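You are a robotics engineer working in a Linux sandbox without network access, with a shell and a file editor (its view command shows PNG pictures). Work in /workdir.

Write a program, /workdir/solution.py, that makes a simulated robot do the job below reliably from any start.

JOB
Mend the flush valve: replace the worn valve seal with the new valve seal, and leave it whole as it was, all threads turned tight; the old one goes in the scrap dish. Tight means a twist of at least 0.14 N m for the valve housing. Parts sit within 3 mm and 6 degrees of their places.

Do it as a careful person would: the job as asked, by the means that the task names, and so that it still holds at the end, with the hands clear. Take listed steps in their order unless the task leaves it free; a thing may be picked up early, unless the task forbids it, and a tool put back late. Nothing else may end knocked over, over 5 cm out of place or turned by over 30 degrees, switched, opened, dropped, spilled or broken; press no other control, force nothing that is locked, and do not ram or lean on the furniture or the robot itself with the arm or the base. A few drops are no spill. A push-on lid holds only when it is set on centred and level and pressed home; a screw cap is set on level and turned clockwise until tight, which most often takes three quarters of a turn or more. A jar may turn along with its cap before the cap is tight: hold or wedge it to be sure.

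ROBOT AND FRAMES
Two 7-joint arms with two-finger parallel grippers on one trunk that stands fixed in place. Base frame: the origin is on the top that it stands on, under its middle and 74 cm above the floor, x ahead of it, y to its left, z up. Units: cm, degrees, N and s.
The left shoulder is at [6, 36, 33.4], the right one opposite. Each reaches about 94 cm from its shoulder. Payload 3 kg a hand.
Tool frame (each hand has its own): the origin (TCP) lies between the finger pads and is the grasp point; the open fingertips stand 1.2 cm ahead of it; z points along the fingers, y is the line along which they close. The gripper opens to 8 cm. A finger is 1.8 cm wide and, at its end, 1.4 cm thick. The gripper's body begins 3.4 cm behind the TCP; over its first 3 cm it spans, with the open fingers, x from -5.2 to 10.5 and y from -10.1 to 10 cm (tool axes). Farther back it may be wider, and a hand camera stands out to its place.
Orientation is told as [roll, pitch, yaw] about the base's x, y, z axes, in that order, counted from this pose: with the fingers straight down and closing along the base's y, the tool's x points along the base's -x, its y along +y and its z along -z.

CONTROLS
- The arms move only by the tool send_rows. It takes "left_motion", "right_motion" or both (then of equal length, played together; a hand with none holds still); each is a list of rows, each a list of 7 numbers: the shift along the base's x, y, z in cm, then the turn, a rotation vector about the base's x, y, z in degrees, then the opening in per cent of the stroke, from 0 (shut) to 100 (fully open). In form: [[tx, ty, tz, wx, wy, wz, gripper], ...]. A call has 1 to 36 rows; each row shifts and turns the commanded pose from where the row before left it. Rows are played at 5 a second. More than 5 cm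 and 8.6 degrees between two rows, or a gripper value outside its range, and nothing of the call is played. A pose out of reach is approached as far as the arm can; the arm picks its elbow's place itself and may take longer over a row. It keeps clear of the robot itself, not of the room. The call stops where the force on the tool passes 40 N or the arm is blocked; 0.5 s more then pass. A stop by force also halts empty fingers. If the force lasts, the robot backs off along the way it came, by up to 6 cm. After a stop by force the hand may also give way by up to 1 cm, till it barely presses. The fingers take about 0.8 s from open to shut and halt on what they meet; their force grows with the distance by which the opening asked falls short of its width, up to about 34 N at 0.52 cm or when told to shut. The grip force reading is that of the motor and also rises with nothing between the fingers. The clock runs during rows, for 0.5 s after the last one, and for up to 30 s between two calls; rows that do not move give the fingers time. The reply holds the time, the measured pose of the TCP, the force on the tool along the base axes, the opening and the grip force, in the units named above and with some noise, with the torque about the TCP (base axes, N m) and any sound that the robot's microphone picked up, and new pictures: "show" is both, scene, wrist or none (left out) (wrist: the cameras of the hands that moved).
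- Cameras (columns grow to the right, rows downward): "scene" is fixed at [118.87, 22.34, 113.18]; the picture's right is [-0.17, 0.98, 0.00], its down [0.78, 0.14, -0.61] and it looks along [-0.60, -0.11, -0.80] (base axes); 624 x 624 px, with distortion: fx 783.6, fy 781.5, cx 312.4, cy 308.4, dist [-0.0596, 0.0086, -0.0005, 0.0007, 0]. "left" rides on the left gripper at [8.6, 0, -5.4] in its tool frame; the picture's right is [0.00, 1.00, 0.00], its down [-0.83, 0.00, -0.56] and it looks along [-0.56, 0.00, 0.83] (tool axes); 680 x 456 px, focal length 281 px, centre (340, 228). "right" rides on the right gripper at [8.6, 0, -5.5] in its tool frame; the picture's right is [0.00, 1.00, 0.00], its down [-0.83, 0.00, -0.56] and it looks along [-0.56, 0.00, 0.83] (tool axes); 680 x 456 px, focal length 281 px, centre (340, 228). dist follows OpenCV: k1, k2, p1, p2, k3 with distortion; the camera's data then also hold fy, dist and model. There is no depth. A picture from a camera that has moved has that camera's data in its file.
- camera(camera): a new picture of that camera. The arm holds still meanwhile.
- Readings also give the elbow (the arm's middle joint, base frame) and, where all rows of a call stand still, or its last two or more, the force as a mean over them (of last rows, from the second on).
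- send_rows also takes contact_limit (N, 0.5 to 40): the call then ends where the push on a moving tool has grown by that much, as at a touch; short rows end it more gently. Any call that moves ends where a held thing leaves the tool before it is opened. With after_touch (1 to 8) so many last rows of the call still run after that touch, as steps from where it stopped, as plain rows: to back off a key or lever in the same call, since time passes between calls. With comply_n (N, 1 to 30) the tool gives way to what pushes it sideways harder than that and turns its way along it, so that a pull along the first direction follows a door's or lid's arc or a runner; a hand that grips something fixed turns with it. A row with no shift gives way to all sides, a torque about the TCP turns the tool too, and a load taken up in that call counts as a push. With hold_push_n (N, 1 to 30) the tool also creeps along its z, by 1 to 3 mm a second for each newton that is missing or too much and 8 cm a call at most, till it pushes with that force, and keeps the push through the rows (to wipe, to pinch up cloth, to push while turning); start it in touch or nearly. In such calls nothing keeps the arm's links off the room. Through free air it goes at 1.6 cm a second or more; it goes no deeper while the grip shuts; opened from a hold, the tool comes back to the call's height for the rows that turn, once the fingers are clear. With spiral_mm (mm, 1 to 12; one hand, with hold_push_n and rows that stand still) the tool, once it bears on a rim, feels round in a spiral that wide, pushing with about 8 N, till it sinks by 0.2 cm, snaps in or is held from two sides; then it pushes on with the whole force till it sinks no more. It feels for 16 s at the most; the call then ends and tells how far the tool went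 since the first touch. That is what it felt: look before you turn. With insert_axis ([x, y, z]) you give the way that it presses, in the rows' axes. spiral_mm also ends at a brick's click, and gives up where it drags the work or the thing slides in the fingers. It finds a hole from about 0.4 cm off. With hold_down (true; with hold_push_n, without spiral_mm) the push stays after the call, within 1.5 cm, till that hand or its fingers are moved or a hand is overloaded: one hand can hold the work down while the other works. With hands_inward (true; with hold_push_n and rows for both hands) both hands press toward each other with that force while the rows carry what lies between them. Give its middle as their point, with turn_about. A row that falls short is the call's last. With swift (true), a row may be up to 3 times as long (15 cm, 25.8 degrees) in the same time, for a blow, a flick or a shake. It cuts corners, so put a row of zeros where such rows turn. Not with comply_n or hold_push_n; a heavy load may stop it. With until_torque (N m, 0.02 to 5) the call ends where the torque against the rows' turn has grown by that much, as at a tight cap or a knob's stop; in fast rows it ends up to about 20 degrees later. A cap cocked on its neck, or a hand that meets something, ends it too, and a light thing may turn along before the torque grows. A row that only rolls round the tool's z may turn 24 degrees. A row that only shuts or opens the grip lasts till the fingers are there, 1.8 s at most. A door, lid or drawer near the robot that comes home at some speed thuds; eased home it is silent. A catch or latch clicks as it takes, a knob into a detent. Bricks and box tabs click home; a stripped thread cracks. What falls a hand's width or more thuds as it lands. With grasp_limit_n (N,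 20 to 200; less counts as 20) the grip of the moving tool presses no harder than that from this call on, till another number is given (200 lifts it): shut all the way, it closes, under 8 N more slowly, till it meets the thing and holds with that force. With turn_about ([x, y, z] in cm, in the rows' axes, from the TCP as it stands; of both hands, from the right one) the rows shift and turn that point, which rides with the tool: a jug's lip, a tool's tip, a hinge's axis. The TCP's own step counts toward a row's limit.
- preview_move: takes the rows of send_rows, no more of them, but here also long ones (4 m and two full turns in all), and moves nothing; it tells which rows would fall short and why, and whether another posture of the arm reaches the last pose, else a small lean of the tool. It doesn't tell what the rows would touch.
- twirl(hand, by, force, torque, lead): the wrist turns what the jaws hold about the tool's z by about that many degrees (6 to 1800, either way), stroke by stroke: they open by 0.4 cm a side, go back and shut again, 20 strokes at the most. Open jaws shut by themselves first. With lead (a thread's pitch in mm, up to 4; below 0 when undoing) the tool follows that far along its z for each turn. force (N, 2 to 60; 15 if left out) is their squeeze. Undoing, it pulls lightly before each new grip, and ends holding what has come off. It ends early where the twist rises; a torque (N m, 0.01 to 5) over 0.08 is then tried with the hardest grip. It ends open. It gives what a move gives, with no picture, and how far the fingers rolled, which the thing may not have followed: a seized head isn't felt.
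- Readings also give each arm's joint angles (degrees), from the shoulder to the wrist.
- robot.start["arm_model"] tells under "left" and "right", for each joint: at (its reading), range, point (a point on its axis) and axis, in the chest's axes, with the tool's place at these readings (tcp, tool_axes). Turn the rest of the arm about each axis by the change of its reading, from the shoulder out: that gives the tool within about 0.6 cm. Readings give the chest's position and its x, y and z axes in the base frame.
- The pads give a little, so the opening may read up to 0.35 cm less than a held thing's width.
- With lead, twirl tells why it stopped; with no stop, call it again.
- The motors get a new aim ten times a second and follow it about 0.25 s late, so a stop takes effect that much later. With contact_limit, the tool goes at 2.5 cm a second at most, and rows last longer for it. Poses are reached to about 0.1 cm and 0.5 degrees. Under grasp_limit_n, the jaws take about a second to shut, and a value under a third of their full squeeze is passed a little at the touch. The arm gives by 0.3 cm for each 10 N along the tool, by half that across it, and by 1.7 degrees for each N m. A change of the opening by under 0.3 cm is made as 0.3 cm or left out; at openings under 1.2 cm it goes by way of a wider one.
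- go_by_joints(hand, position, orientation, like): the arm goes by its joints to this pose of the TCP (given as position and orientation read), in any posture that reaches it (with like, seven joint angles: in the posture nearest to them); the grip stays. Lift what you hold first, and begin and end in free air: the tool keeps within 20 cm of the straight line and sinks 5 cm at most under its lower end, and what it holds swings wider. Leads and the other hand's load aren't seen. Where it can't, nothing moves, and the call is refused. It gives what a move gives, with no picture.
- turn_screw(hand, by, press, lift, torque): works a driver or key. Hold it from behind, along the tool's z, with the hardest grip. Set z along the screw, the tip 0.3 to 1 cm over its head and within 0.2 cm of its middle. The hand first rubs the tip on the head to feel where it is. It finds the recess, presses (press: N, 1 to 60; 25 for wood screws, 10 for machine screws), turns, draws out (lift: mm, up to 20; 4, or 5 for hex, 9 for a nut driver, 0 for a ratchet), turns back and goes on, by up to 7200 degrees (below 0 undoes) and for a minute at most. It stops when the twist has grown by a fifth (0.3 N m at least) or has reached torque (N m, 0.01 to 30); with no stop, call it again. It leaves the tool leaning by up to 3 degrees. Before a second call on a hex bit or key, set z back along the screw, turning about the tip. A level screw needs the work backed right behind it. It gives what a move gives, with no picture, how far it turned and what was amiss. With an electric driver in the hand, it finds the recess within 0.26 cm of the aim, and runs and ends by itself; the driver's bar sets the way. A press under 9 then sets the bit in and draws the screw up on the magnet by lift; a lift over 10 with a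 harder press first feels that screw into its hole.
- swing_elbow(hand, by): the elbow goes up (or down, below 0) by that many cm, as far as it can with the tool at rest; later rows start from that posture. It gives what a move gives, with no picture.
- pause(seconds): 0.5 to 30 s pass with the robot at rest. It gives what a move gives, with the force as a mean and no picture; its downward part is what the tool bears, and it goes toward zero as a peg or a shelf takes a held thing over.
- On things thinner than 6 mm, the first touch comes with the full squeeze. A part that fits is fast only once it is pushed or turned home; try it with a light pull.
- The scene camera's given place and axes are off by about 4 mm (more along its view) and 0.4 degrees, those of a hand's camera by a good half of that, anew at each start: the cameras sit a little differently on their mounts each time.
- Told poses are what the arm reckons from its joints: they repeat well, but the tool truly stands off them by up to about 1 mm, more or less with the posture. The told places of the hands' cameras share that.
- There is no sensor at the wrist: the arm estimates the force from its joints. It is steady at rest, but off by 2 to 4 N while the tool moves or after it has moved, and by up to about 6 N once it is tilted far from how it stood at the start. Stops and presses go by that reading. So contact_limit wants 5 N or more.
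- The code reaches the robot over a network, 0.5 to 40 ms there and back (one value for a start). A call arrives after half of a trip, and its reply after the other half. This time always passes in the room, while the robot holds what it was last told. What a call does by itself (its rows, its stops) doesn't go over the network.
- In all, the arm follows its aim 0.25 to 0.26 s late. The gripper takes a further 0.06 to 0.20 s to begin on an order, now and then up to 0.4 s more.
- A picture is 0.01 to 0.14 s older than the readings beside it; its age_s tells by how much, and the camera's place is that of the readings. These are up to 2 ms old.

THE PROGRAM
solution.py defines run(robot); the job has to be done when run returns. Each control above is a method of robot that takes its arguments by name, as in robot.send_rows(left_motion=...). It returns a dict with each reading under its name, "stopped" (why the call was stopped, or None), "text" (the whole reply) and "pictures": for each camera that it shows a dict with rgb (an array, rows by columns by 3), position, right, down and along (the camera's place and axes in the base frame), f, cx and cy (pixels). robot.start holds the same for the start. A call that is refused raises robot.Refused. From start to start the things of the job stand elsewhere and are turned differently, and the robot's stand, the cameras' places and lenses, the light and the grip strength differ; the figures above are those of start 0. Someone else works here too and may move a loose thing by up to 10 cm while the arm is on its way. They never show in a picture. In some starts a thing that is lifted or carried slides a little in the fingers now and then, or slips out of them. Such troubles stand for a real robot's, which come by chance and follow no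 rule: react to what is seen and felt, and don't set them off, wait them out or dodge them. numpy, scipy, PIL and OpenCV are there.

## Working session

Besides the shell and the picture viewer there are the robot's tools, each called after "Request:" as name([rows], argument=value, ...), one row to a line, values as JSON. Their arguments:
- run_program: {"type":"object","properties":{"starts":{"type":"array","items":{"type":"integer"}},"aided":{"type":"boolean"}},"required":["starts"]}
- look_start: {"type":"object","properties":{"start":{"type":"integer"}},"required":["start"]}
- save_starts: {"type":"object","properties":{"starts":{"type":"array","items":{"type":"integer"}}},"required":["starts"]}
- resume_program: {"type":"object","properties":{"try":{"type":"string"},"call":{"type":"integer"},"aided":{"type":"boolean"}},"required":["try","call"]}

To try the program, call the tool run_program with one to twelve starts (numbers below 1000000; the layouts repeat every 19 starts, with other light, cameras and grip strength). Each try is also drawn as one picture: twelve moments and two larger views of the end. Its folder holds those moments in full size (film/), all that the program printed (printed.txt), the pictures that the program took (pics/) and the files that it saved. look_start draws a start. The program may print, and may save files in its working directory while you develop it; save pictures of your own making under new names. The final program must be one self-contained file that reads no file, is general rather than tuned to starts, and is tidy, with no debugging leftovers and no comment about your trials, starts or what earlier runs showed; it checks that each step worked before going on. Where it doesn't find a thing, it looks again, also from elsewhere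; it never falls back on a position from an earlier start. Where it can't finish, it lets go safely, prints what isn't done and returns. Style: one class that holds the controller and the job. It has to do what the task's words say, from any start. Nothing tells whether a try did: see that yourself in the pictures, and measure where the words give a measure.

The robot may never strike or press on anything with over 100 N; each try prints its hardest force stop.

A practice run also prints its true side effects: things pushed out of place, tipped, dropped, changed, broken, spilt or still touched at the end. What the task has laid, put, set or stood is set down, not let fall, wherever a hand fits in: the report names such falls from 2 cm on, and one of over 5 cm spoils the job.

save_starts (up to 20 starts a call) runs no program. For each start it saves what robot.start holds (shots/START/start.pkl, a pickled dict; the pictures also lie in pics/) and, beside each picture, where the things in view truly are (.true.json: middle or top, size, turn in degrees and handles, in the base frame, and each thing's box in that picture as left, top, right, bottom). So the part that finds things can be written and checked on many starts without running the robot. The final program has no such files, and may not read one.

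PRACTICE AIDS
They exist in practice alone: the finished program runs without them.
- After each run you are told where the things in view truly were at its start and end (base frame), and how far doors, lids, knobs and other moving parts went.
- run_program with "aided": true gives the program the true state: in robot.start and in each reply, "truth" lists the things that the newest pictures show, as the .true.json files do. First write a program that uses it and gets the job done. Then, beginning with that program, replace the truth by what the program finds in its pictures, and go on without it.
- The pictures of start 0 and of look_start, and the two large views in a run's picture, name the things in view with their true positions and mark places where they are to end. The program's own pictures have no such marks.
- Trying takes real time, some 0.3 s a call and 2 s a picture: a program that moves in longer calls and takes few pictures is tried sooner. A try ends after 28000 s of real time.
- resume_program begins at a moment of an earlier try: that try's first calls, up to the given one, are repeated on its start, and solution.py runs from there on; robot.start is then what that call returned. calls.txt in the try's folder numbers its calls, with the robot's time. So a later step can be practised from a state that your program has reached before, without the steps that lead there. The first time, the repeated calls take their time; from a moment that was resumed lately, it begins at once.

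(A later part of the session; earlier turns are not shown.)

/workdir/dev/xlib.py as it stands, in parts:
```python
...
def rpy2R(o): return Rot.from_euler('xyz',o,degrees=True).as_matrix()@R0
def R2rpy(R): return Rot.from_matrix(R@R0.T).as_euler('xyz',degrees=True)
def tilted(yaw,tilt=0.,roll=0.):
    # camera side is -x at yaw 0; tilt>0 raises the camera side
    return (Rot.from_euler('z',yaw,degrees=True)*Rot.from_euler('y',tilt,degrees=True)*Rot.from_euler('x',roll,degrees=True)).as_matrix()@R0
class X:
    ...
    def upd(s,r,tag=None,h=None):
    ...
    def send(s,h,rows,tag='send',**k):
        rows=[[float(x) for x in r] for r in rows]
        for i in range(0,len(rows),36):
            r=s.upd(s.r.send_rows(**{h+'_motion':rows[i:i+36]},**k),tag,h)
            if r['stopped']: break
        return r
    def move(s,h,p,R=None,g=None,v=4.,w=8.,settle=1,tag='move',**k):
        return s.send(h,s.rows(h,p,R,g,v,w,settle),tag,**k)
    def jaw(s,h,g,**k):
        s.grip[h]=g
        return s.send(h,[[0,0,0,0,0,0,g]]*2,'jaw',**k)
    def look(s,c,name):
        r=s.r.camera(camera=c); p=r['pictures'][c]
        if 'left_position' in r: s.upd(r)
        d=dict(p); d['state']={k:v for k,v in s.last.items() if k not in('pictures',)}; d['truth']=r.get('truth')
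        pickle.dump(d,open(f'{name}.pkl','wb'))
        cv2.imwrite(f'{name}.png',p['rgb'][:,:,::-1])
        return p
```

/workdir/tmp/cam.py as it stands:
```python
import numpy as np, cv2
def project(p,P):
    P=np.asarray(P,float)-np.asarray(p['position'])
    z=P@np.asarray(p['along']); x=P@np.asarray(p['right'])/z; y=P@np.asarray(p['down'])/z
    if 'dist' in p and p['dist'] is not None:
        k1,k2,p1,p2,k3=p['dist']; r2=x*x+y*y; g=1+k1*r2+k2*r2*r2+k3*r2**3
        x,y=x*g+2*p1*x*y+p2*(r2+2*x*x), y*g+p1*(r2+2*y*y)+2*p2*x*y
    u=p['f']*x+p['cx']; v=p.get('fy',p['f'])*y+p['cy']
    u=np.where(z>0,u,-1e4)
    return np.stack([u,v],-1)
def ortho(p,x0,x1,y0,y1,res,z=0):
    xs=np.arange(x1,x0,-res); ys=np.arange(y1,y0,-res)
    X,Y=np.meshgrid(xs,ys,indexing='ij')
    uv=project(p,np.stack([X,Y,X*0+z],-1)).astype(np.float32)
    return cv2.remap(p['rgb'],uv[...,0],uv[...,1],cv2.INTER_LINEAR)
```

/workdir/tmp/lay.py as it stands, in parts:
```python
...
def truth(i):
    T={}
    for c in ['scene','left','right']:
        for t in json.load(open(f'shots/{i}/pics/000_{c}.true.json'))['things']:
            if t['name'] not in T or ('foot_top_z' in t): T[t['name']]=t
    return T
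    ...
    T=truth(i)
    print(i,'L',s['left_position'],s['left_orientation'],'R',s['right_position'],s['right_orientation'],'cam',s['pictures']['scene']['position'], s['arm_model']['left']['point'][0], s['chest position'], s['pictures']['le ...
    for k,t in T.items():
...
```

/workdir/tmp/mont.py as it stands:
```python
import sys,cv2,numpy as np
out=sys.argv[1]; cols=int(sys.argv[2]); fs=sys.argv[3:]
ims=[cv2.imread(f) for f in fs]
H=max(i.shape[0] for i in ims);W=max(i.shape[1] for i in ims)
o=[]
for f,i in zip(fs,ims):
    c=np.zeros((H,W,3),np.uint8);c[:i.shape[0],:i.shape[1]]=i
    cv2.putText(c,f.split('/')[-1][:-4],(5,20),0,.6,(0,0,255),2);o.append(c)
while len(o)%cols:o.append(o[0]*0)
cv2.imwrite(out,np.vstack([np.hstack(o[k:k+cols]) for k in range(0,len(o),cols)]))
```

View /workdir/tmp/m.png

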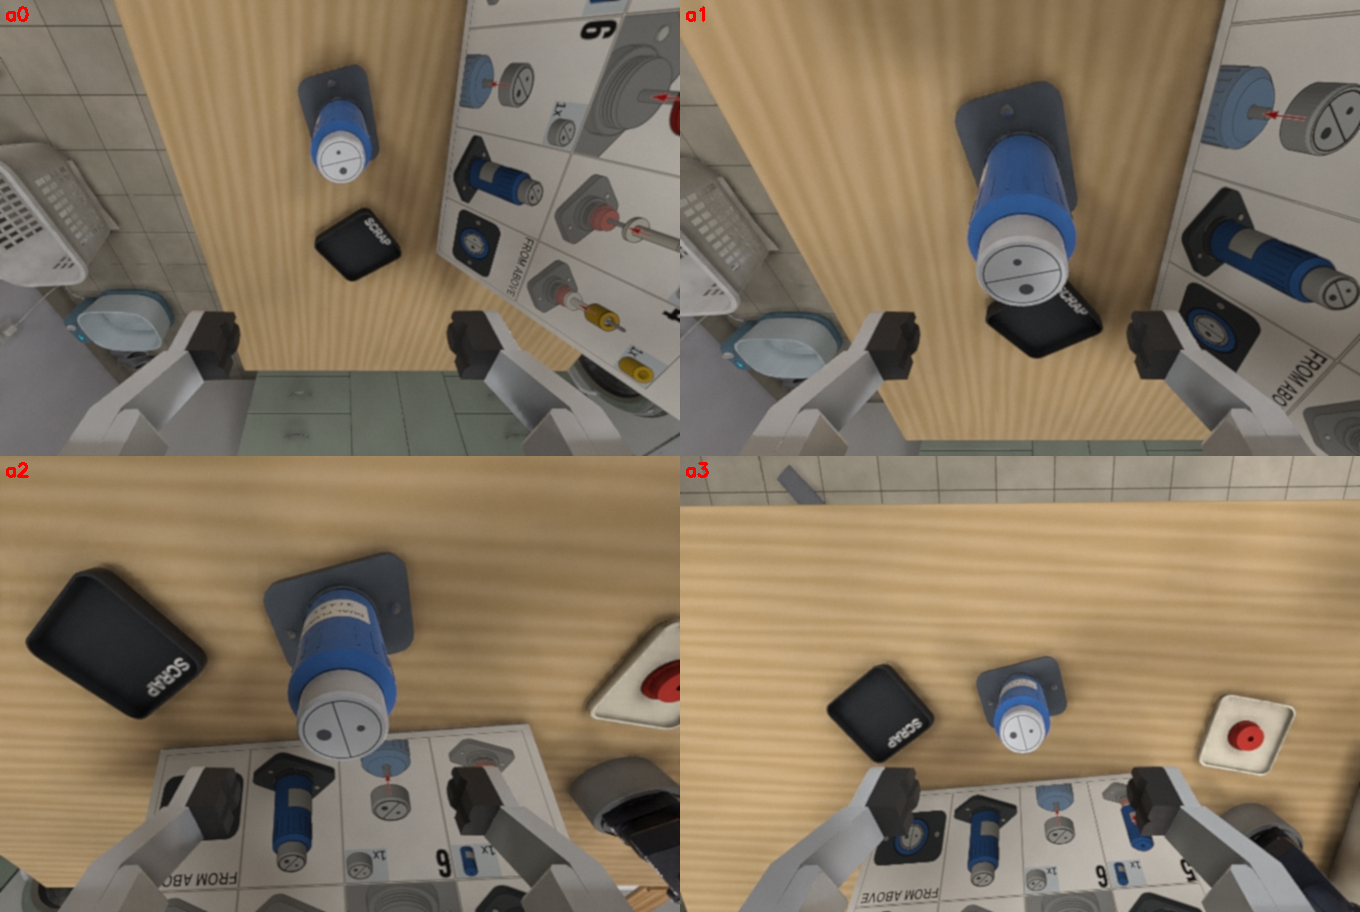

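View /workdir/tmp/m2.png

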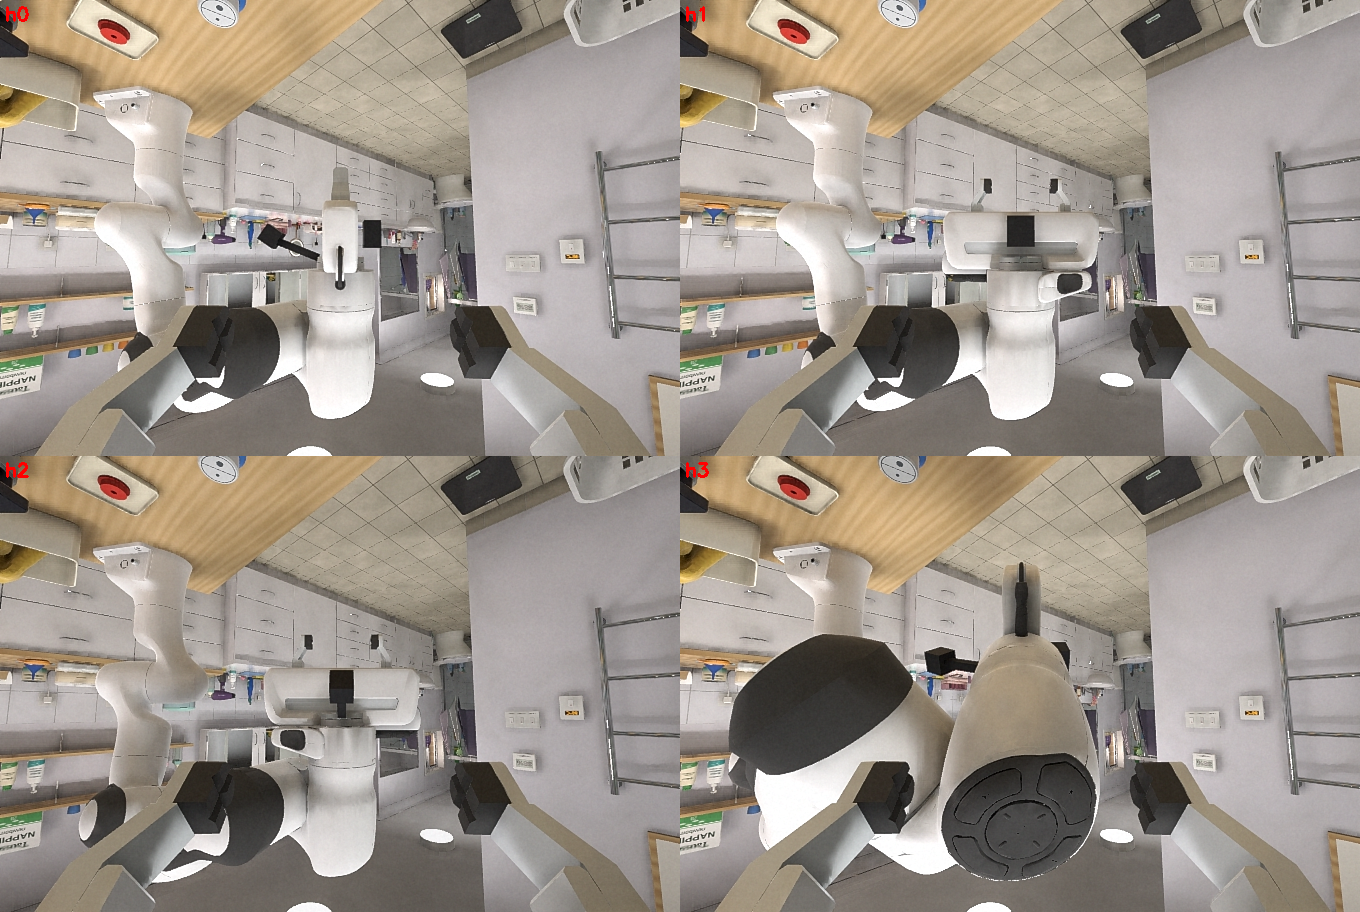

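```bash
cd /workdir; cat > tmp/prof.py <<'E'
import sys; sys.path.insert(0,'tmp'); sys.path.insert(0,'dev')
from cam import *; from xlib import rpy2R
import pickle
outs=[]
for nm,ax in(('h0',0),('h1',1)):
    p=pickle.load(open(f'runs/002_start0/{nm}.pkl','rb'))
    st=p['state']; R=rpy2R(st['right_orientation']); t=np.array(st['right_position'])
    S=28
    xs=np.arange(-14,14,1/S); bs=np.arange(32,-3,-1/S)
    B,Xx=np.meshgrid(bs,xs,indexing='ij')
    P=t+Xx[...,None]*R[:,ax]-B[...,None]*R[:,2]
    uv=project(p,P).astype(np.float32)
    o=cv2.remap(p['rgb'],uv[...,0],uv[...,1],cv2.INTER_CUBIC)[:,:,::-1].copy()
    for x in range(-14,14,2):
        cv2.line(o,(int((x+14)*S),0),(int((x+14)*S),o.shape[0]),(0,200,0),1); cv2.putText(o,str(x),(int((x+14)*S),12),0,.4,(0,0,255))
    for b in range(-2,32,2):
        cv2.line(o,(0,int((32-b)*S)),(o.shape[1],int((32-b)*S)),(0,200,0),1); cv2.putText(o,str(b),(0,int((32-b)*S)),0,.4,(0,0,255))
    outs.append(o)
cv2.imwrite('tmp/m.png',np.hstack(outs))
E
python3 tmp/prof.py
```

```text
(no output)
```

View /workdir/tmp/m.png

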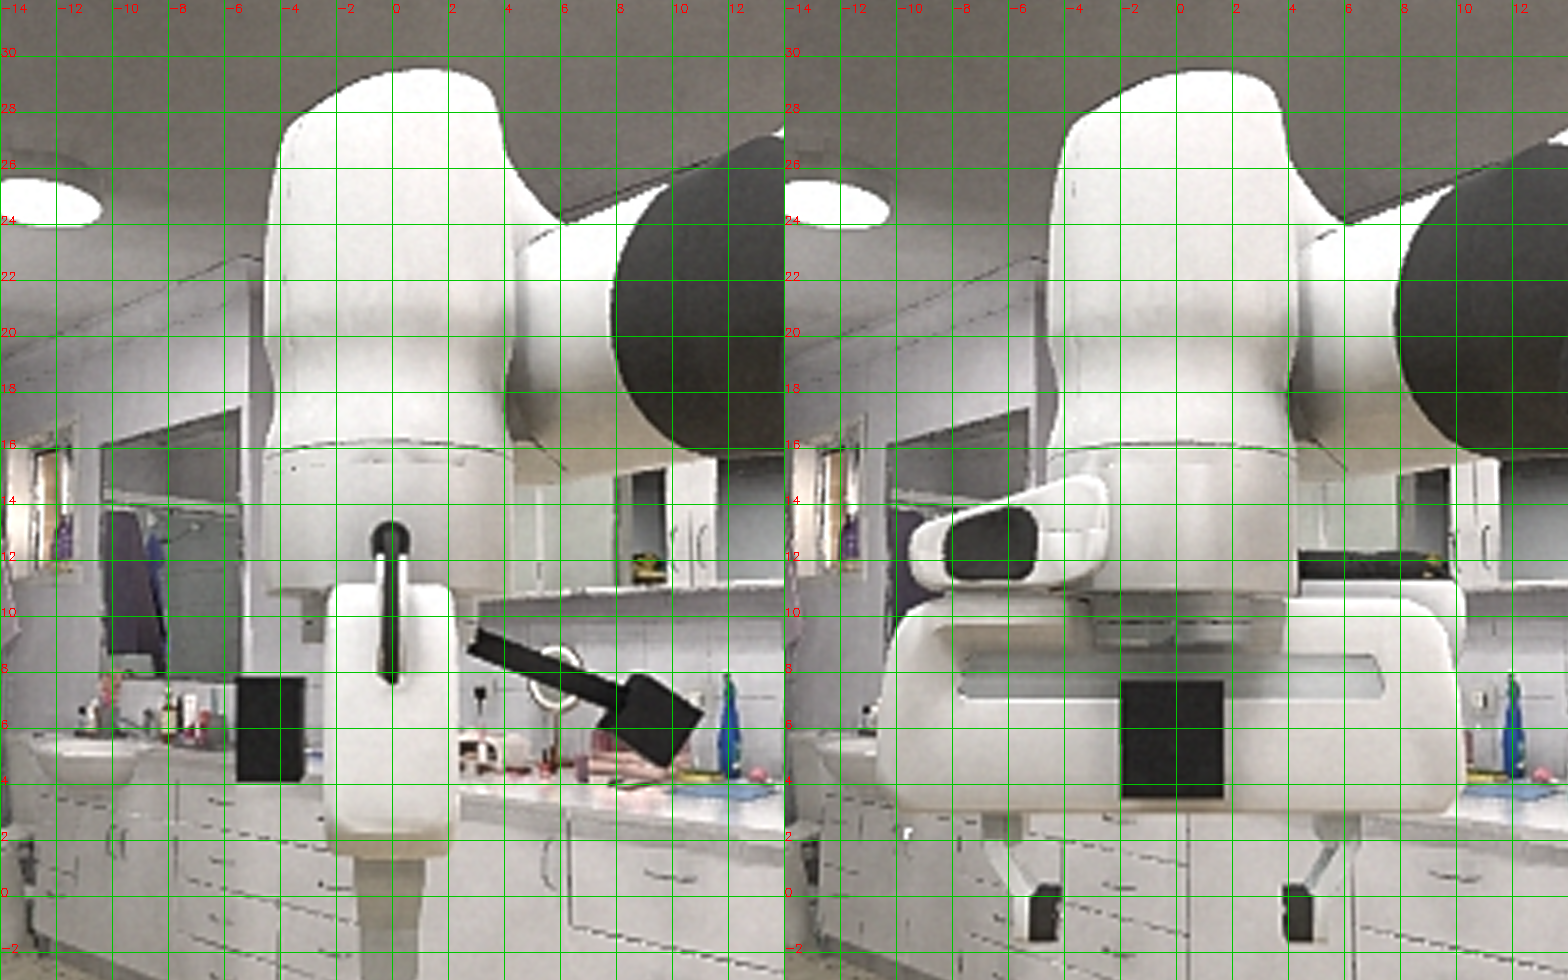

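```bash
cd /workdir; cat >> dev/xlib.py <<'E'
    def tr(s,*names):
        for n,t in s.truth.items():
            if not names or any(a in n for a in names): print('   T',n,t.get('centre'),t.get('size'),'yaw',t.get('yaw'),'tilt',t.get('tilt'),t.get('foot_top_z'))
E
cat > dev/e2.py <<'E'
def run(robot):
    x=X(robot); h='right'
    V=np.array(x.truth['valve base']['centre']); V[2]=0
    x.move(h,V+[0,0,30],tilted(45))
    x.move(h,V+[0,0,18],tilted(45),g=75)
    x.move(h,V+[0,0,13.8],tilted(45),v=1.5)
    x.jaw(h,0,grasp_limit_n=40)
    x.look(h,'b0')
    for i in range(5):
        x.send(h,[[0,0,.15,0,0,0,0],[0]*7,[0]*7,[0]*7])
    x.look(h,'b1'); x.tr()
    x.move(h,V+[0,0,20],v=1.5); x.look(h,'b2'); x.tr()
    P=np.array([36,-9,0.])
    x.move(h,P+[0,0,20],tilted(45))
    x.move(h,P+[0,0,2.2],tilted(45))
    x.move(h,P+[0,0,1.0],v=.3,contact_limit=6)
    x.jaw(h,75)
    x.move(h,P+[0,0,20],tilted(45))
    x.move(h,V+[0,0,18],tilted(45),g=100); x.look(h,'b3'); x.tr()
    x.move(h,V+[0,0,11.0],tilted(45),v=1.5)
    x.jaw(h,0,grasp_limit_n=60)
    x.look(h,'b4')
    for i in range(6):
        x.send(h,[[0,0,0,0,0,3,0],[0]*7,[0]*7,[0]*7])
    x.look(h,'b5'); x.tr()
E
cat dev/xlib.py dev/e2.py > solution.py
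```

```text
(no output)
```

Request:
run_program(starts=[0], aided=true)

```text
start 0: the program ran to its end; ended at 35 s after 30 calls; force stops 1, the hardest at 103 N; side effects: none; picture: runs/003_start0/film.png
truly, at the start (base frame, cm): valve base middle [41.4, 8.8, 6.9], turned 59.0 degrees; new valve seal middle [14.2, -9.2, 1.1], turned 34.0 degrees; valve housing middle [41.4, 8.8, 7.3], turned 59.0 degrees; flush button middle [41.4, 8.8, 13.4], turned 59.0 degrees; scrap dish top [53.3, 24.7, 0.4], turned -98.0 degrees; scrap dish middle [53.3, 24.7, 1.1], turned 82.0 degrees; valve leaflet middle [24.3, 25.3, 13.3], turned 50.0 degrees
truly, at the end (base frame, cm): valve base middle [36.2, -8.9, 6.9], turned 59.0 degrees; new valve seal middle [14.2, -9.2, 1.1], turned 34.0 degrees; valve housing middle [36.2, -8.9, 7.3], turned 59.0 degrees; flush button middle [36.2, -8.8, 13.5], turned 59.0 degrees; scrap dish top [53.3, 24.7, 0.4], turned -98.0 degrees; scrap dish middle [53.3, 24.7, 1.1], turned 82.0 degrees; valve leaflet middle [24.3, 25.3, 13.3], turned 50.0 degrees; spares tray middle [14.2, -9.2, 0.6], turned 34.0 degrees
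z of: [150.0, -250.0]", 'stops so far: 1, the hardest at 103 N']
jaw t 26.4 stop None [41.43, 8.78, 11.08] [-0.1, -0.1, 45.2] [0.2, 0.5, 1.2] [0.01, 0.01, 0.12] 0.0 17.4 [35.2, 24.3, 16.2, 122.7, -12.0, 34.3, 14.7]
     ["right joints allow a turn about the tool's z of: [150.0, -250.0]", 'stops so far: 1, the hardest at 103 N']
send t 27.8 stop None [41.43, 8.78, 11.08] [-0.1, -0.1, 48.1] [-0.2, 0.5, 0.8] [0.05, -0.05, 0.05] 0.0 17.7 [34.6, 24.4, 16.7, 122.7, -12.4, 34.4, 12.1]
     ["right joints allow a turn about the tool's z of: [150.0, -250.0]", 'stops so far: 1, the hardest at 103 N']
send t 29.2 stop None [41.42, 8.8, 11.09] [-0.1, -0.1, 51.2] [-0.6, -1.5, 0.0] [0.2, -0.03, 0.01] 0.0 17.6 [34.1, 24.5, 17.2, 122.7, -12.8, 34.4, 9.3]
     ["right joints allow a turn about the tool's z of: [150.0, -250.0]", 'stops so far: 1, the hardest at 103 N']
send t 30.5 stop None [41.42, 8.8, 11.1] [-0.1, -0.1, 54.3] [0.4, -0.7, 0.9] [0.07, 0.02, 0.09] 0.0 18.1 [33.5, 24.5, 17.8, 122.7, -13.2, 34.4, 6.5]
     ["right joints allow a turn about the tool's z of: [160.0, -240.0]", 'stops so far: 1, the hardest at 103 N']
send t 31.9 stop None [41.42, 8.81, 11.11] [-0.1, -0.1, 57.4] [-0.6, 0.7, 1.3] [-0.06, -0.05, 0.07] 0.0 17.8 [33.0, 24.6, 18.4, 122.7, -13.6, 34.4, 3.7]
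     ["right joints allow a turn about the tool's z of: [160.0, -240.0]", 'stops so far: 1, the hardest at 103 N']
send t 33.2 stop None [41.42, 8.82, 11.12] [-0.1, -0.1, 60.1] [0.3, -0.6, 0.5] [-0.04, 0.07, 0.07] 0.0 17.9 [32.5, 24.7, 18.9, 122.7, -14.0, 34.5, 1.2]
     ["right joints allow a turn about the tool's z of: [160.0, -240.0]", 'stops so far: 1, the hardest at 103 N']
send t 34.5 stop None [41.42, 8.82, 11.06] [-0.2, -0.1, 63.0] [1.5, -0.1, 0.2] [-0.09, 0.25, 0.13] 0.0 18.4 [32.0, 24.8, 19.4, 122.7, -14.4, 34.4, -1.4]
     ["right joints allow a turn about the tool's z of: [160.0, -230.0]", 'stops so far: 1, the hardest at 103 N']
   T valve base [36.2, -8.9, 6.9] [11.6, 8.4, 13.8] yaw 59.0 tilt 0 [0.0, 13.8]
   T new valve seal [14.2, -9.2, 1.1] [4.6, 4.4, 1.4] yaw 34.0 tilt 0 [0.4, 1.8]
   T valve housing [36.2, -8.9, 7.3] [5.7, 5.7, 10.2] yaw 59.0 tilt 0 [2.2, 12.4]
   T flush button [36.2, -8.8, 13.5] [4.2, 4.2, 1.9] yaw 59.0 tilt 0 [12.6, 14.5]
   T scrap dish [53.3, 24.7, 1.1] [11.0, 11.0, 2.2] yaw 82.0 tilt 0 [0.0, 2.2]
   T valve leaflet [24.3, 25.3, 13.3] [42.0, 19.3, 26.5] yaw 50.0 tilt 0 [0.0, 26.5]
   T spares tray [14.2, -9.2, 0.6] [11.0, 11.0, 1.1] yaw 34.0 tilt 0 [0.0, 1.1]
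```

```bash
cd /workdir; d=$(ls -d runs/* | tail -1); grep -v "joints allow" $d/printed.txt | cut -c1-220; cd $d;  python3 ../../tmp/mont.py ../../tmp/m.png 2 b0.png b2.png b3.png b5.png
```

```text
move t 2.0 stop None [41.34, 8.81, 30.02] [-0.1, -0.2, 45.1] [-0.2, 0.3, 0.1] [-0.05, 0.02, 0.03] 7.99 0.0 [34.8, 5.8, 17.4, 116.5, -2.1, 57.8, 8.2]
move t 3.5 stop None [41.39, 8.81, 18.0] [0.0, 0.2, 44.9] [-0.2, -0.3, -0.7] [0.02, 0.01, 0.17] 6.01 0.0 [35.5, 16.3, 16.5, 122.1, -6.7, 42.6, 11.5]
move t 4.8 stop None [41.39, 8.8, 13.8] [0.0, 0.1, 44.9] [0.2, -0.1, 0.7] [0.03, 0.06, 0.13] 6.01 0.1 [36.2, 20.9, 15.4, 122.7, -9.0, 37.6, 13.0]
jaw t 6.5 stop None [41.39, 8.81, 13.79] [0.0, 0.2, 44.9] [-0.1, -0.8, 0.9] [0.11, 0.08, 0.13] 4.12 34.0 [36.2, 20.9, 15.5, 122.7, -9.0, 37.6, 12.9]
send t 7.9 stop None [41.39, 8.8, 13.79] [0.0, 0.2, 44.9] [-0.2, -0.9, -2.3] [0.14, 0.05, 0.15] 4.12 33.8 [36.2, 20.9, 15.5, 122.7, -9.0, 37.6, 12.9]
send t 9.2 stop None [41.38, 8.79, 14.01] [0.0, 0.2, 44.9] [-0.8, 0.2, -3.2] [-0.05, -0.09, 0.14] 4.12 34.2 [36.1, 20.7, 15.5, 122.7, -8.8, 37.8, 12.8]
send t 10.6 stop None [41.41, 8.78, 14.1] [0.0, 0.2, 44.9] [-0.8, 0.1, -3.5] [-0.02, -0.11, 0.09] 4.12 34.5 [36.1, 20.5, 15.6, 122.7, -8.8, 37.9, 12.8]
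send t 11.9 stop None [41.38, 8.79, 14.3] [0.0, 0.2, 44.9] [0.8, -0.2, -3.1] [-0.06, 0.04, 0.0] 4.12 34.0 [36.1, 20.3, 15.6, 122.7, -8.7, 38.1, 12.7]
send t 13.3 stop None [41.38, 8.78, 14.41] [0.0, 0.2, 44.9] [0.4, 0.2, -3.2] [-0.16, 0.05, 0.0] 4.12 33.7 [36.1, 20.2, 15.7, 122.7, -8.6, 38.2, 12.7]
   T valve base [41.4, 8.8, 7.5] [11.6, 8.4, 13.8] yaw 59.0 tilt 0 [0.6, 14.4]
   T new valve seal [14.2, -9.2, 1.1] [4.6, 4.4, 1.4] yaw 34.0 tilt 0 [0.4, 1.8]
   T valve housing [41.4, 8.8, 7.9] [5.7, 5.7, 10.2] yaw 59.0 tilt 0 [2.8, 13.0]
   T flush button [41.4, 8.8, 14.0] [4.2, 4.2, 1.9] yaw 59.0 tilt 0 [13.0, 14.9]
   T scrap dish [53.3, 24.7, 1.1] [11.0, 11.0, 2.2] yaw 82.0 tilt 0 [0.0, 2.2]
   T valve leaflet [24.3, 25.3, 13.3] [42.0, 19.3, 26.5] yaw 50.0 tilt 0 [0.0, 26.5]
   T spares tray [14.2, -9.2, 0.6] [11.0, 11.0, 1.1] yaw 34.0 tilt 0 [0.0, 1.1]
move t 14.9 stop None [41.37, 8.86, 20.17] [0.0, 0.2, 44.9] [-0.6, -1.0, -4.0] [0.19, -0.11, 0.03] 4.12 34.6 [35.0, 14.1, 17.1, 121.4, -5.8, 45.4, 10.8]
   T valve base [41.4, 8.9, 13.3] [11.6, 8.4, 13.8] yaw 59.0 tilt 0 [6.4, 20.2]
   T new valve seal [14.2, -9.2, 1.1] [4.6, 4.4, 1.4] yaw 34.0 tilt 0 [0.4, 1.8]
   T valve housing [41.4, 8.9, 13.7] [5.7, 5.7, 10.2] yaw 59.0 tilt 0 [8.6, 18.8]
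   T flush button [41.4, 8.9, 19.8] [4.2, 4.2, 1.9] yaw 59.0 tilt 0 [18.8, 20.7]
   T scrap dish [53.3, 24.7, 1.1] [11.0, 11.0, 2.2] yaw 82.0 tilt 0 [0.0, 2.2]
   T valve leaflet [24.3, 25.3, 13.3] [42.0, 19.3, 26.5] yaw 50.0 tilt 0 [0.0, 26.5]
   T spares tray [14.2, -9.2, 0.6] [11.0, 11.0, 1.1] yaw 34.0 tilt 0 [0.0, 1.1]
move t 16.7 stop None [36.01, -9.02, 19.97] [0.1, 0.0, 44.9] [0.2, 0.5, -4.0] [-0.14, -0.1, 0.0] 4.12 34.3 [29.1, -12.2, 13.5, 154.2, 4.8, 37.8, -6.4]
move t 17.9 stop stopped in row 4 (right hand): the force on the tool passed its limit at 103 N (the readings are from after the stop); the commanded pose is now the measured one [36.22, -8.87, 13.73] [0.1, -0.1, 44.9] [
move t 18.9 stop stopped in row 2 (right hand): the force on the tool changed by as much as was asked; the commanded pose now lies on the row's line, as far along as the tool got [36.23, -8.85, 13.77] [0.1, 0.0, 44.9] [-
jaw t 20.0 stop None [36.21, -8.86, 13.67] [0.1, 0.0, 44.9] [-0.4, 1.5, 1.0] [-0.19, -0.03, 0.09] 6.04 0.1 [27.8, -1.4, 14.3, 155.2, 1.0, 26.1, -3.8]
move t 21.1 stop None [35.92, -9.02, 20.05] [0.1, 0.0, 44.9] [-0.1, 1.2, 1.2] [-0.07, -0.06, 0.12] 6.04 0.0 [28.7, -12.5, 14.0, 154.3, 5.0, 37.9, -6.5]
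move t 22.9 stop None [41.44, 8.79, 17.88] [0.1, 0.1, 44.9] [-0.1, -0.6, 0.3] [0.06, -0.06, 0.09] 7.99 0.0 [33.5, 16.5, 18.5, 122.2, -7.6, 42.4, 11.9]
   T valve base [36.2, -8.9, 6.9] [11.6, 8.4, 13.8] yaw 59.0 tilt 0 [0.0, 13.8]
   T new valve seal [14.2, -9.2, 1.1] [4.6, 4.4, 1.4] yaw 34.0 tilt 0 [0.4, 1.8]
   T valve housing [36.2, -8.9, 7.3] [5.7, 5.7, 10.2] yaw 59.0 tilt 0 [2.2, 12.4]
   T flush button [36.2, -8.8, 13.5] [4.2, 4.2, 1.9] yaw 59.0 tilt 0 [12.6, 14.5]
   T scrap dish [53.3, 24.7, 1.1] [11.0, 11.0, 2.2] yaw 82.0 tilt 0 [0.0, 2.2]
   T valve leaflet [24.3, 25.3, 13.3] [42.0, 19.3, 26.5] yaw 50.0 tilt 0 [0.0, 26.5]
   T spares tray [14.2, -9.2, 0.6] [11.0, 11.0, 1.1] yaw 34.0 tilt 0 [0.0, 1.1]
move t 24.7 stop None [41.42, 8.78, 11.07] [-0.1, -0.1, 45.2] [0.2, 0.4, 1.2] [0.03, 0.01, 0.12] 7.99 0.1 [35.2, 24.3, 16.2, 122.7, -12.0, 34.3, 14.7]
jaw t 26.4 stop None [41.43, 8.78, 11.08] [-0.1, -0.1, 45.2] [0.2, 0.5, 1.2] [0.01, 0.01, 0.12] 0.0 17.4 [35.2, 24.3, 16.2, 122.7, -12.0, 34.3, 14.7]
send t 27.8 stop None [41.43, 8.78, 11.08] [-0.1, -0.1, 48.1] [-0.2, 0.5, 0.8] [0.05, -0.05, 0.05] 0.0 17.7 [34.6, 24.4, 16.7, 122.7, -12.4, 34.4, 12.1]
send t 29.2 stop None [41.42, 8.8, 11.09] [-0.1, -0.1, 51.2] [-0.6, -1.5, 0.0] [0.2, -0.03, 0.01] 0.0 17.6 [34.1, 24.5, 17.2, 122.7, -12.8, 34.4, 9.3]
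send t 30.5 stop None [41.42, 8.8, 11.1] [-0.1, -0.1, 54.3] [0.4, -0.7, 0.9] [0.07, 0.02, 0.09] 0.0 18.1 [33.5, 24.5, 17.8, 122.7, -13.2, 34.4, 6.5]
send t 31.9 stop None [41.42, 8.81, 11.11] [-0.1, -0.1, 57.4] [-0.6, 0.7, 1.3] [-0.06, -0.05, 0.07] 0.0 17.8 [33.0, 24.6, 18.4, 122.7, -13.6, 34.4, 3.7]
send t 33.2 stop None [41.42, 8.82, 11.12] [-0.1, -0.1, 60.1] [0.3, -0.6, 0.5] [-0.04, 0.07, 0.07] 0.0 17.9 [32.5, 24.7, 18.9, 122.7, -14.0, 34.5, 1.2]
send t 34.5 stop None [41.42, 8.82, 11.06] [-0.2, -0.1, 63.0] [1.5, -0.1, 0.2] [-0.09, 0.25, 0.13] 0.0 18.4 [32.0, 24.8, 19.4, 122.7, -14.4, 34.4, -1.4]
   T valve base [36.2, -8.9, 6.9] [11.6, 8.4, 13.8] yaw 59.0 tilt 0 [0.0, 13.8]
   T new valve seal [14.2, -9.2, 1.1] [4.6, 4.4, 1.4] yaw 34.0 tilt 0 [0.4, 1.8]
   T valve housing [36.2, -8.9, 7.3] [5.7, 5.7, 10.2] yaw 59.0 tilt 0 [2.2, 12.4]
   T flush button [36.2, -8.8, 13.5] [4.2, 4.2, 1.9] yaw 59.0 tilt 0 [12.6, 14.5]
   T scrap dish [53.3, 24.7, 1.1] [11.0, 11.0, 2.2] yaw 82.0 tilt 0 [0.0, 2.2]
   T valve leaflet [24.3, 25.3, 13.3] [42.0, 19.3, 26.5] yaw 50.0 tilt 0 [0.0, 26.5]
   T spares tray [14.2, -9.2, 0.6] [11.0, 11.0, 1.1] yaw 34.0 tilt 0 [0.0, 1.1]
```

View /workdir/tmp/m.png

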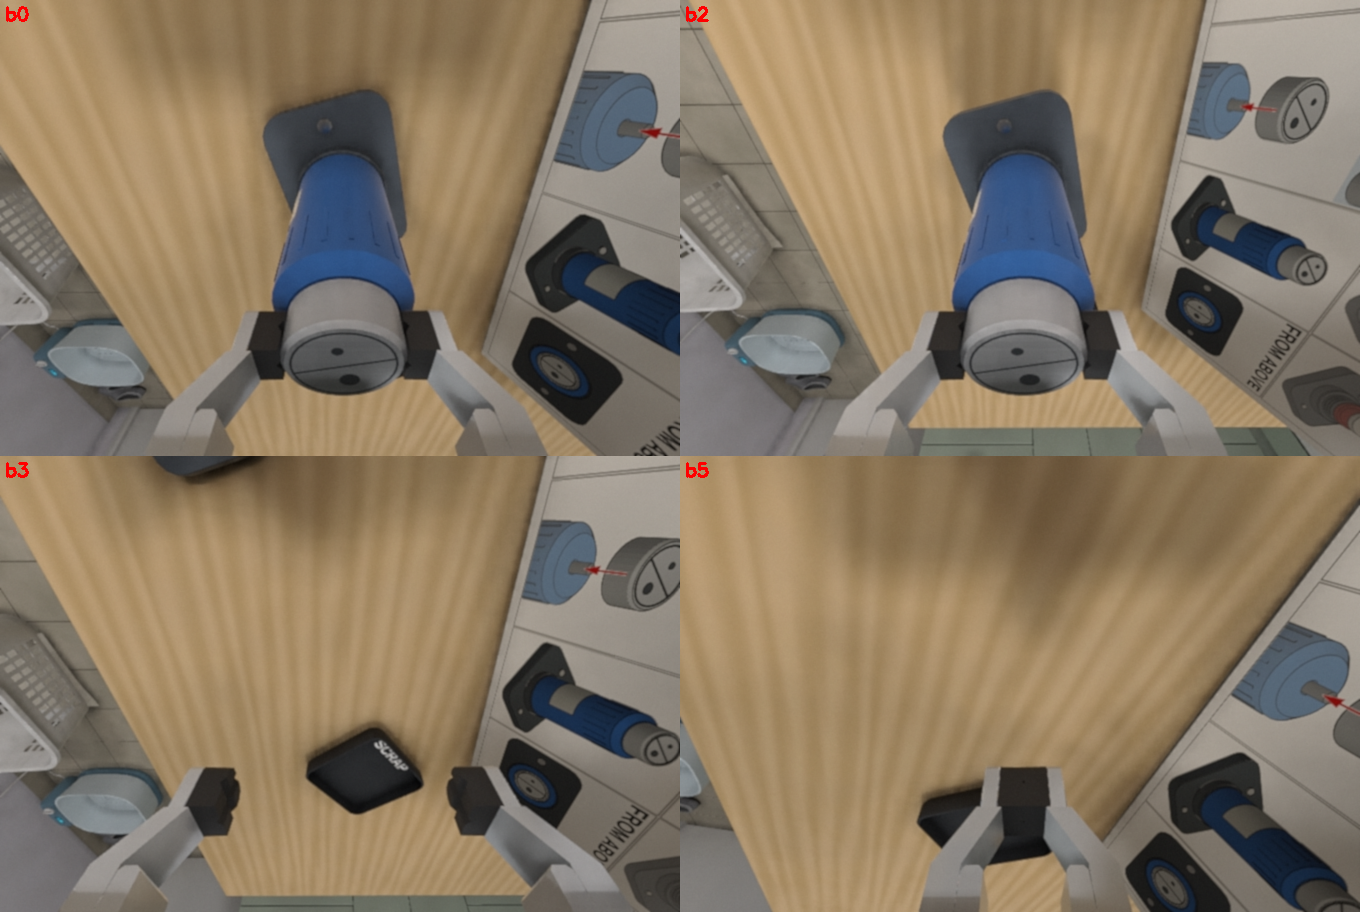

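```bash
cd /workdir; cat > dev/kin.py <<'E'
import numpy as np
from scipy.spatial.transform import Rotation as Rot
def spin(axis,deg):
    return Rot.from_rotvec(np.radians(np.asarray(deg,float))[...,None]*axis).as_matrix()
def app(R,v): return np.einsum('...ij,...j->...i',R,v)
def angle_about(k,a,b):
    a=a-(a@k)[...,None]*k; b=b-(b@k)[...,None]*k
    return np.degrees(np.arctan2(np.cross(a,b)@k,(a*b).sum(-1)))
def two_turns(k1,k2,p,q,sign):
    # R(k1,t1) R(k2,t2) p = q
    c=k1@k2; n=np.cross(k1,k2)
    al=(c*(p@k2)-q@k1)/(c*c-1); be=(c*(q@k1)-p@k2)/(c*c-1)
    g2=((q*q).sum(-1)-al**2-be**2-2*al*be*c)/(n@n)
    z=al[...,None]*k1+be[...,None]*k2+sign*np.sqrt(np.maximum(g2,0))[...,None]*n
    return angle_about(k1,z,q),angle_about(k2,p+0*z,z),g2>=0
class Arm:
    def __init__(s,start,h):
        m=start['arm_model'][h]; c=np.array(start['chest position'])
        s.at=np.array(m['at']); s.lim=np.array(m['range']); s.pt=np.array(m['point'])+c
        s.ax=np.array(m['axis']); s.ax/=np.linalg.norm(s.ax,axis=1)[:,None]
        s.tcp=np.array(m['tcp'])+c; s.R=np.array(m['tool_axes']).T
    def frames(s,q):
        q=np.asarray(q,float); R=np.broadcast_to(np.eye(3),q.shape[:-1]+(3,3)); t=np.zeros(q.shape[:-1]+(3,)); out=[]
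        for j in range(7):
            Rj=spin(s.ax[j],q[...,j]-s.at[j]); t=t+app(R,s.pt[j]-app(Rj,s.pt[j])); R=R@Rj; out.append((R,t))
        return out
    def fk(s,q):
        R,t=s.frames(q)[-1]; return app(R,s.tcp)+t,R@s.R
    def ik(s,p,Rt,step=6):
        S,E,W=s.pt[0],s.pt[3],s.pt[4]; k=s.ax
        q7=np.arange(s.lim[6,0]+2,s.lim[6,1]-2,step)
        G=Rt@s.R.T; g=p-G@s.tcp
        R7=spin(k[6],s.at[6]-q7); T=G@R7; t=g+app(G,s.pt[6]-app(R7,s.pt[6]))
        d2=((app(T,W)+t-S)**2).sum(-1); a,b=W-E,S-E
        cs=(a@a+b@b-d2)/(2*np.linalg.norm(a)*np.linalg.norm(b))
        d4=angle_about(k[3],a,b)-np.degrees(np.arccos(np.clip(cs,-1,1)))
        R4=spin(k[3],d4); Sb=app(R4.transpose(0,2,1),S-E)+E-W; St=app(T.transpose(0,2,1),S-t)-W
        out=[]
        for s1 in(1,-1):
            d5,d6,ok=two_turns(k[4],k[5],St,Sb,s1)
            M=T@(R4@spin(k[4],d5)@spin(k[5],d6)).transpose(0,2,1)
            for s2 in(1,-1):
                d1,d2_,ok2=two_turns(k[0],k[1],k[2],app(M,k[2]),s2)
                N=(spin(k[0],d1)@spin(k[1],d2_)).transpose(0,2,1)@M
                d3=angle_about(k[2],k[3]+0*St,app(N,k[3]))
                q=np.stack([d1,d2_,d3,d4,d5,d6,q7-s.at[6]],-1)+s.at
                mid=s.lim.mean(1); q=(q-mid+180)%360-180+mid
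                out.append(q[ok&ok2&(abs(cs)<1)&(q>s.lim[:,0]).all(1)&(q<s.lim[:,1]).all(1)])
        return np.vstack(out)
    def margin(s,q): return np.minimum(q-s.lim[:,0],s.lim[:,1]-q)
    def joints(s,q):
        F=s.frames(q); return app(F[2][0],s.pt[3])+F[2][1],app(F[3][0],s.pt[4])+F[3][1]
E
cat > tmp/t.py <<'E'
import sys; sys.path.insert(0,'dev')
from kin import *; from xlib import *
np.set_printoptions(precision=1,suppress=True,linewidth=200)
s=pickle.load(open('shots/16/start.pkl','rb'))
A={h:Arm(s,h) for h in('left','right')}
print(A['right'].fk([34.8, 5.8, 17.4, 116.5, -2.1, 57.8, 8.2])[0])
for h in A:
  for yaw in range(-180,180,20):
    p=np.array([49.8,-15.3,7]);R=tilted(yaw,-90)
    q=A[h].ik(p,R,3)
    if len(q)==0: print(h,yaw,None); continue
    E,W=A[h].joints(q); m=A[h].margin(q).min(1); ok=(W[:,2]>9)&(E[:,2]>25)
    if not ok.any(): print(h,yaw,'low'); continue
    i=np.argmax(np.where(ok,m,-1)); print(h,yaw,R[:,2],R[:,0],q[i],m[i].round(),E[i],W[i],np.abs(A[h].fk(q)[0]-p).max().round(2))
E
python3 tmp/t.py
```

```text
[41.3  8.8 30. ]
left -180 None
left -160 None
left -140 [-0.8 -0.6 -0. ] [ 0.  0. -1.] [  32.2   71.6   -2.1   64.5   77.8  104.1 -138. ] 27.0 [33.7 18.9 35.5] [61.9  2.5 13.5] 0.0
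left -120 [-0.5 -0.9 -0. ] [ 0.  0. -1.] [  41.9   60.2  -12.9   88.6  100.6   96.5 -147. ] 39.0 [30.6 16.4 42.1] [56.   5.  14.4] 0.0
left -100 [-0.2 -1.  -0. ] [-0.  0. -1.] [  40.    51.8   -6.   103.9  115.9   83.3 -156. ] 47.0 [29.5 17.5 46.5] [49.9  5.7 15. ] 0.0
left -80 [ 0.2 -1.   0. ] [ 0.  0. -1.] [  21.2   49.4   18.3  112.   129.7   66.5 -174. ] 34.0 [32.2 23.1 48. ] [45.3  4.9 15.8] 0.0
left -60 [ 0.5 -0.9 -0. ] [-0.  0. -1.] [  11.6   52.5   32.   116.6  152.3   64.9 -195. ] 12.0 [33.9 25.9 47.1] [41.4  3.8 15.5] 0.0
left -40 [ 0.8 -0.6 -0. ] [-0.  0. -1.] [ -67.1  -76.3  123.7  113.3 -141.4   49.3 -141. ] 23.0 [-0.1  4.1 36.4] [30.4 -6.2 13.8] 0.0
left -20 [ 0.9 -0.3 -0. ] [-0.  0. -1.] [ 102.4   62.6  -44.6  109.7 -118.6   48.9 -174. ] 35.0 [ 5.1  4.7 42.7] [30.  -9.1 15.8] 0.0
left 0 [ 1.  0. -0.] [-0.  0. -1.] [ -75.6  -67.   133.5  103.   -83.8   47.8 -198. ] 11.0 [ 4.   4.2 40.5] [ 29.1 -12.6  15.4] 0.0
left 20 None
left 40 [ 0.8  0.6 -0. ] [-0. -0. -1.] [106.9  98.2 -68.2  70.7  -5.4  75.7 114. ] 1.0 [ 4.4  4.3 25.8] [ 28.8 -22.4  10.6] 0.0
left 60 None
left 80 None
left 100 None
left 120 None
left 140 None
left 160 None
right -180 [-1. -0. -0.] [ 0.  0. -1.] [  14.6   73.4    1.7   57.9   22.1  136.1 -162. ] 26.0 [ 37.5 -27.5  34.5] [ 70.5 -18.   15.4] 0.0
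right -160 [-0.9 -0.3 -0. ] [ 0.  0. -1.] [  21.8   80.8    2.7   43.     4.1  146.  -174. ] 18.0 [ 36.  -23.5  30.3] [69.6 -9.1 15.8] 0.0
right -140 [-0.8 -0.6 -0. ] [ 0.  0. -1.] [  25.3   78.7   11.4   48.   -21.2  144.1 -186. ] 20.0 [ 34.8 -20.6  31.7] [65.1 -1.3 15.8] 0.0
right -120 [-0.5 -0.9 -0. ] [ 0.  0. -1.] [  17.8   75.7   32.7   62.9  -49.1  141.9 -186. ] 23.0 [ 35.4 -21.9  34.5] [59.3  3.1 15.8] 0.0
right -100 [-0.2 -1.  -0. ] [-0.  0. -1.] [   7.3   78.5   51.8   79.3  -75.5  145.8 -186. ] 20.0 [ 36.9 -25.5  34.7] [52.5  5.2 15.8] 0.0
right -80 [ 0.2 -1.   0. ] [ 0.  0. -1.] [  -1.    81.6   60.9   97.6  -98.6  149.5 -192. ] 17.0 [ 38.  -29.3  34. ] [44.4  4.8 15.6] 0.0
right -60 [ 0.5 -0.9 -0. ] [-0.  0. -1.] [   4.    64.9   49.   114.4 -100.2  132.1 -195. ] 14.0 [ 36.4 -27.6  41.9] [37.5  1.5 15.5] 0.0
right -40 [ 0.8 -0.6 -0. ] [-0.  0. -1.] [  24.6   45.    25.2  128.4 -100.2  105.9 -192. ] 17.0 [ 29.7 -21.3  50.4] [32.8 -3.4 15.6] 0.0
right -20 [ 0.9 -0.3 -0. ] [-0.  0. -1.] [  72.5   40.4  -21.8  138.2 -104.    75.6 -180. ] 29.0 [ 16.8 -11.8  52.5] [30.4 -8.2 15.8] 0.0
right 0 [ 1.  0. -0.] [-0.  0. -1.] [ -72.4  -62.4  129.2  142.7 -116.5   52.6 -153. ] 31.0 [ 2.9 -5.  43.4] [ 29.1 -11.3  14.8] 0.0
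right 20 [ 0.9  0.3 -0. ] [-0. -0. -1.] [ -70.6  -70.2  130.1  147.5 -135.5   66.2 -132. ] 27.0 [ 1.5 -4.1 39.1] [ 28.1 -16.2  12.9] 0.0
right 40 [ 0.8  0.6 -0. ] [-0. -0. -1.] [ -72.3  -81.7  131.6  149.9 -145.    87.7 -117. ] 17.0 [ 2.1 -3.6 32.5] [ 28.9 -22.6  11. ] 0.0
right 60 [ 0.5  0.9 -0. ] [-0. -0. -1.] [  15.4   36.2   -9.2  144.6  128.1   94.5 -177. ] 29.0 [ 30.7 -30.5  54.1] [ 39.1 -33.   15.8] 0.0
right 80 [0.2 1.  0. ] [ 0. -0. -1.] [  34.2   44.9  -30.8  135.3  113.9  108.  -168. ] 39.0 [ 31.  -24.1  50.8] [ 44.4 -35.4  15.6] 0.0
right 100 [-0.2  1.  -0. ] [-0. -0. -1.] [ -26.2   47.6   25.9  123.1   67.7   76.5 -162. ] 47.0 [ 33.  -45.3  49.2] [ 50.7 -36.1  15.4] 0.0
right 120 [-0.5  0.9 -0. ] [ 0. -0. -1.] [  -3.2   49.5    4.9  108.6   60.7   97.8 -159. ] 49.0 [ 35.4 -36.9  47.7] [ 57.4 -34.8  15.2] 0.0
right 140 [-0.8  0.6 -0. ] [ 0. -0. -1.] [   1.7   56.6    3.5   92.9   47.1  109.7 -156. ] 42.0 [ 36.9 -34.5  43.9] [ 63.4 -31.3  15. ] 0.0
right 160 [-0.9  0.3 -0. ] [ 0. -0. -1.] [   6.7   64.7    3.9   75.9   34.2  122.4 -156. ] 34.0 [ 37.8 -31.7  39.4] [ 68.  -25.7  15. ] 0.0
```

```bash
cd /workdir; cat >> dev/xlib.py <<'E'
    def goj(s,h,p,R,like=None):
        k={} if like is None else dict(like=[float(a) for a in like])
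        return s.upd(s.r.go_by_joints(hand=h,position=[float(a) for a in p],orientation=[float(a) for a in R2rpy(R)],**k),'goj',h)
def side(az,th): return tilted(az+180,th)
E
sed -i 's/if not l.startswith((.left_.,.right_.,.chest.,.clock.))/if not l.startswith(("left_","right_","chest","clock","left joints","right joints","stops so"))/' dev/xlib.py
cat > dev/e3.py <<'E'
def run(robot):
    x=X(robot); h='right'; o='left'
    V=np.array(x.truth['valve base']['centre']); V[2]=0
    RS=side(-100,90); d=RS[:,2]
    x.move(h,[50,-36,32]); x.move(o,[52,5,30])
    x.move(o,V-12*d+[0,0,22],RS); x.look(o,'c0')
    x.move(o,V-12*d+[0,0,7],RS,v=2,contact_limit=15); x.look(o,'c1')
    x.move(o,V-.3*d+[0,0,7],RS,v=2,contact_limit=15); x.look(o,'c2')
    x.jaw(o,0,grasp_limit_n=60)
    RW=tilted(80)
    x.move(h,V+[0,0,22],RW)
    x.move(h,V+[0,0,13.8],RW,g=75,v=1.5,contact_limit=15)
    x.jaw(h,0,grasp_limit_n=60)
    x.look('scene','c3')
    for i in range(12):
        x.send(h,[[0,0,.15,0,0,0,0],[0]*7,[0]*7,[0]*7])
    x.look(h,'c4'); x.tr('valve b','housing','button')
    x.move(h,V+[0,0,22],v=1.5); x.look(h,'c5'); x.look(o,'c6'); x.tr('valve b','housing','button')
E
cat dev/xlib.py dev/e3.py > solution.py
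```

```text
(no output)
```

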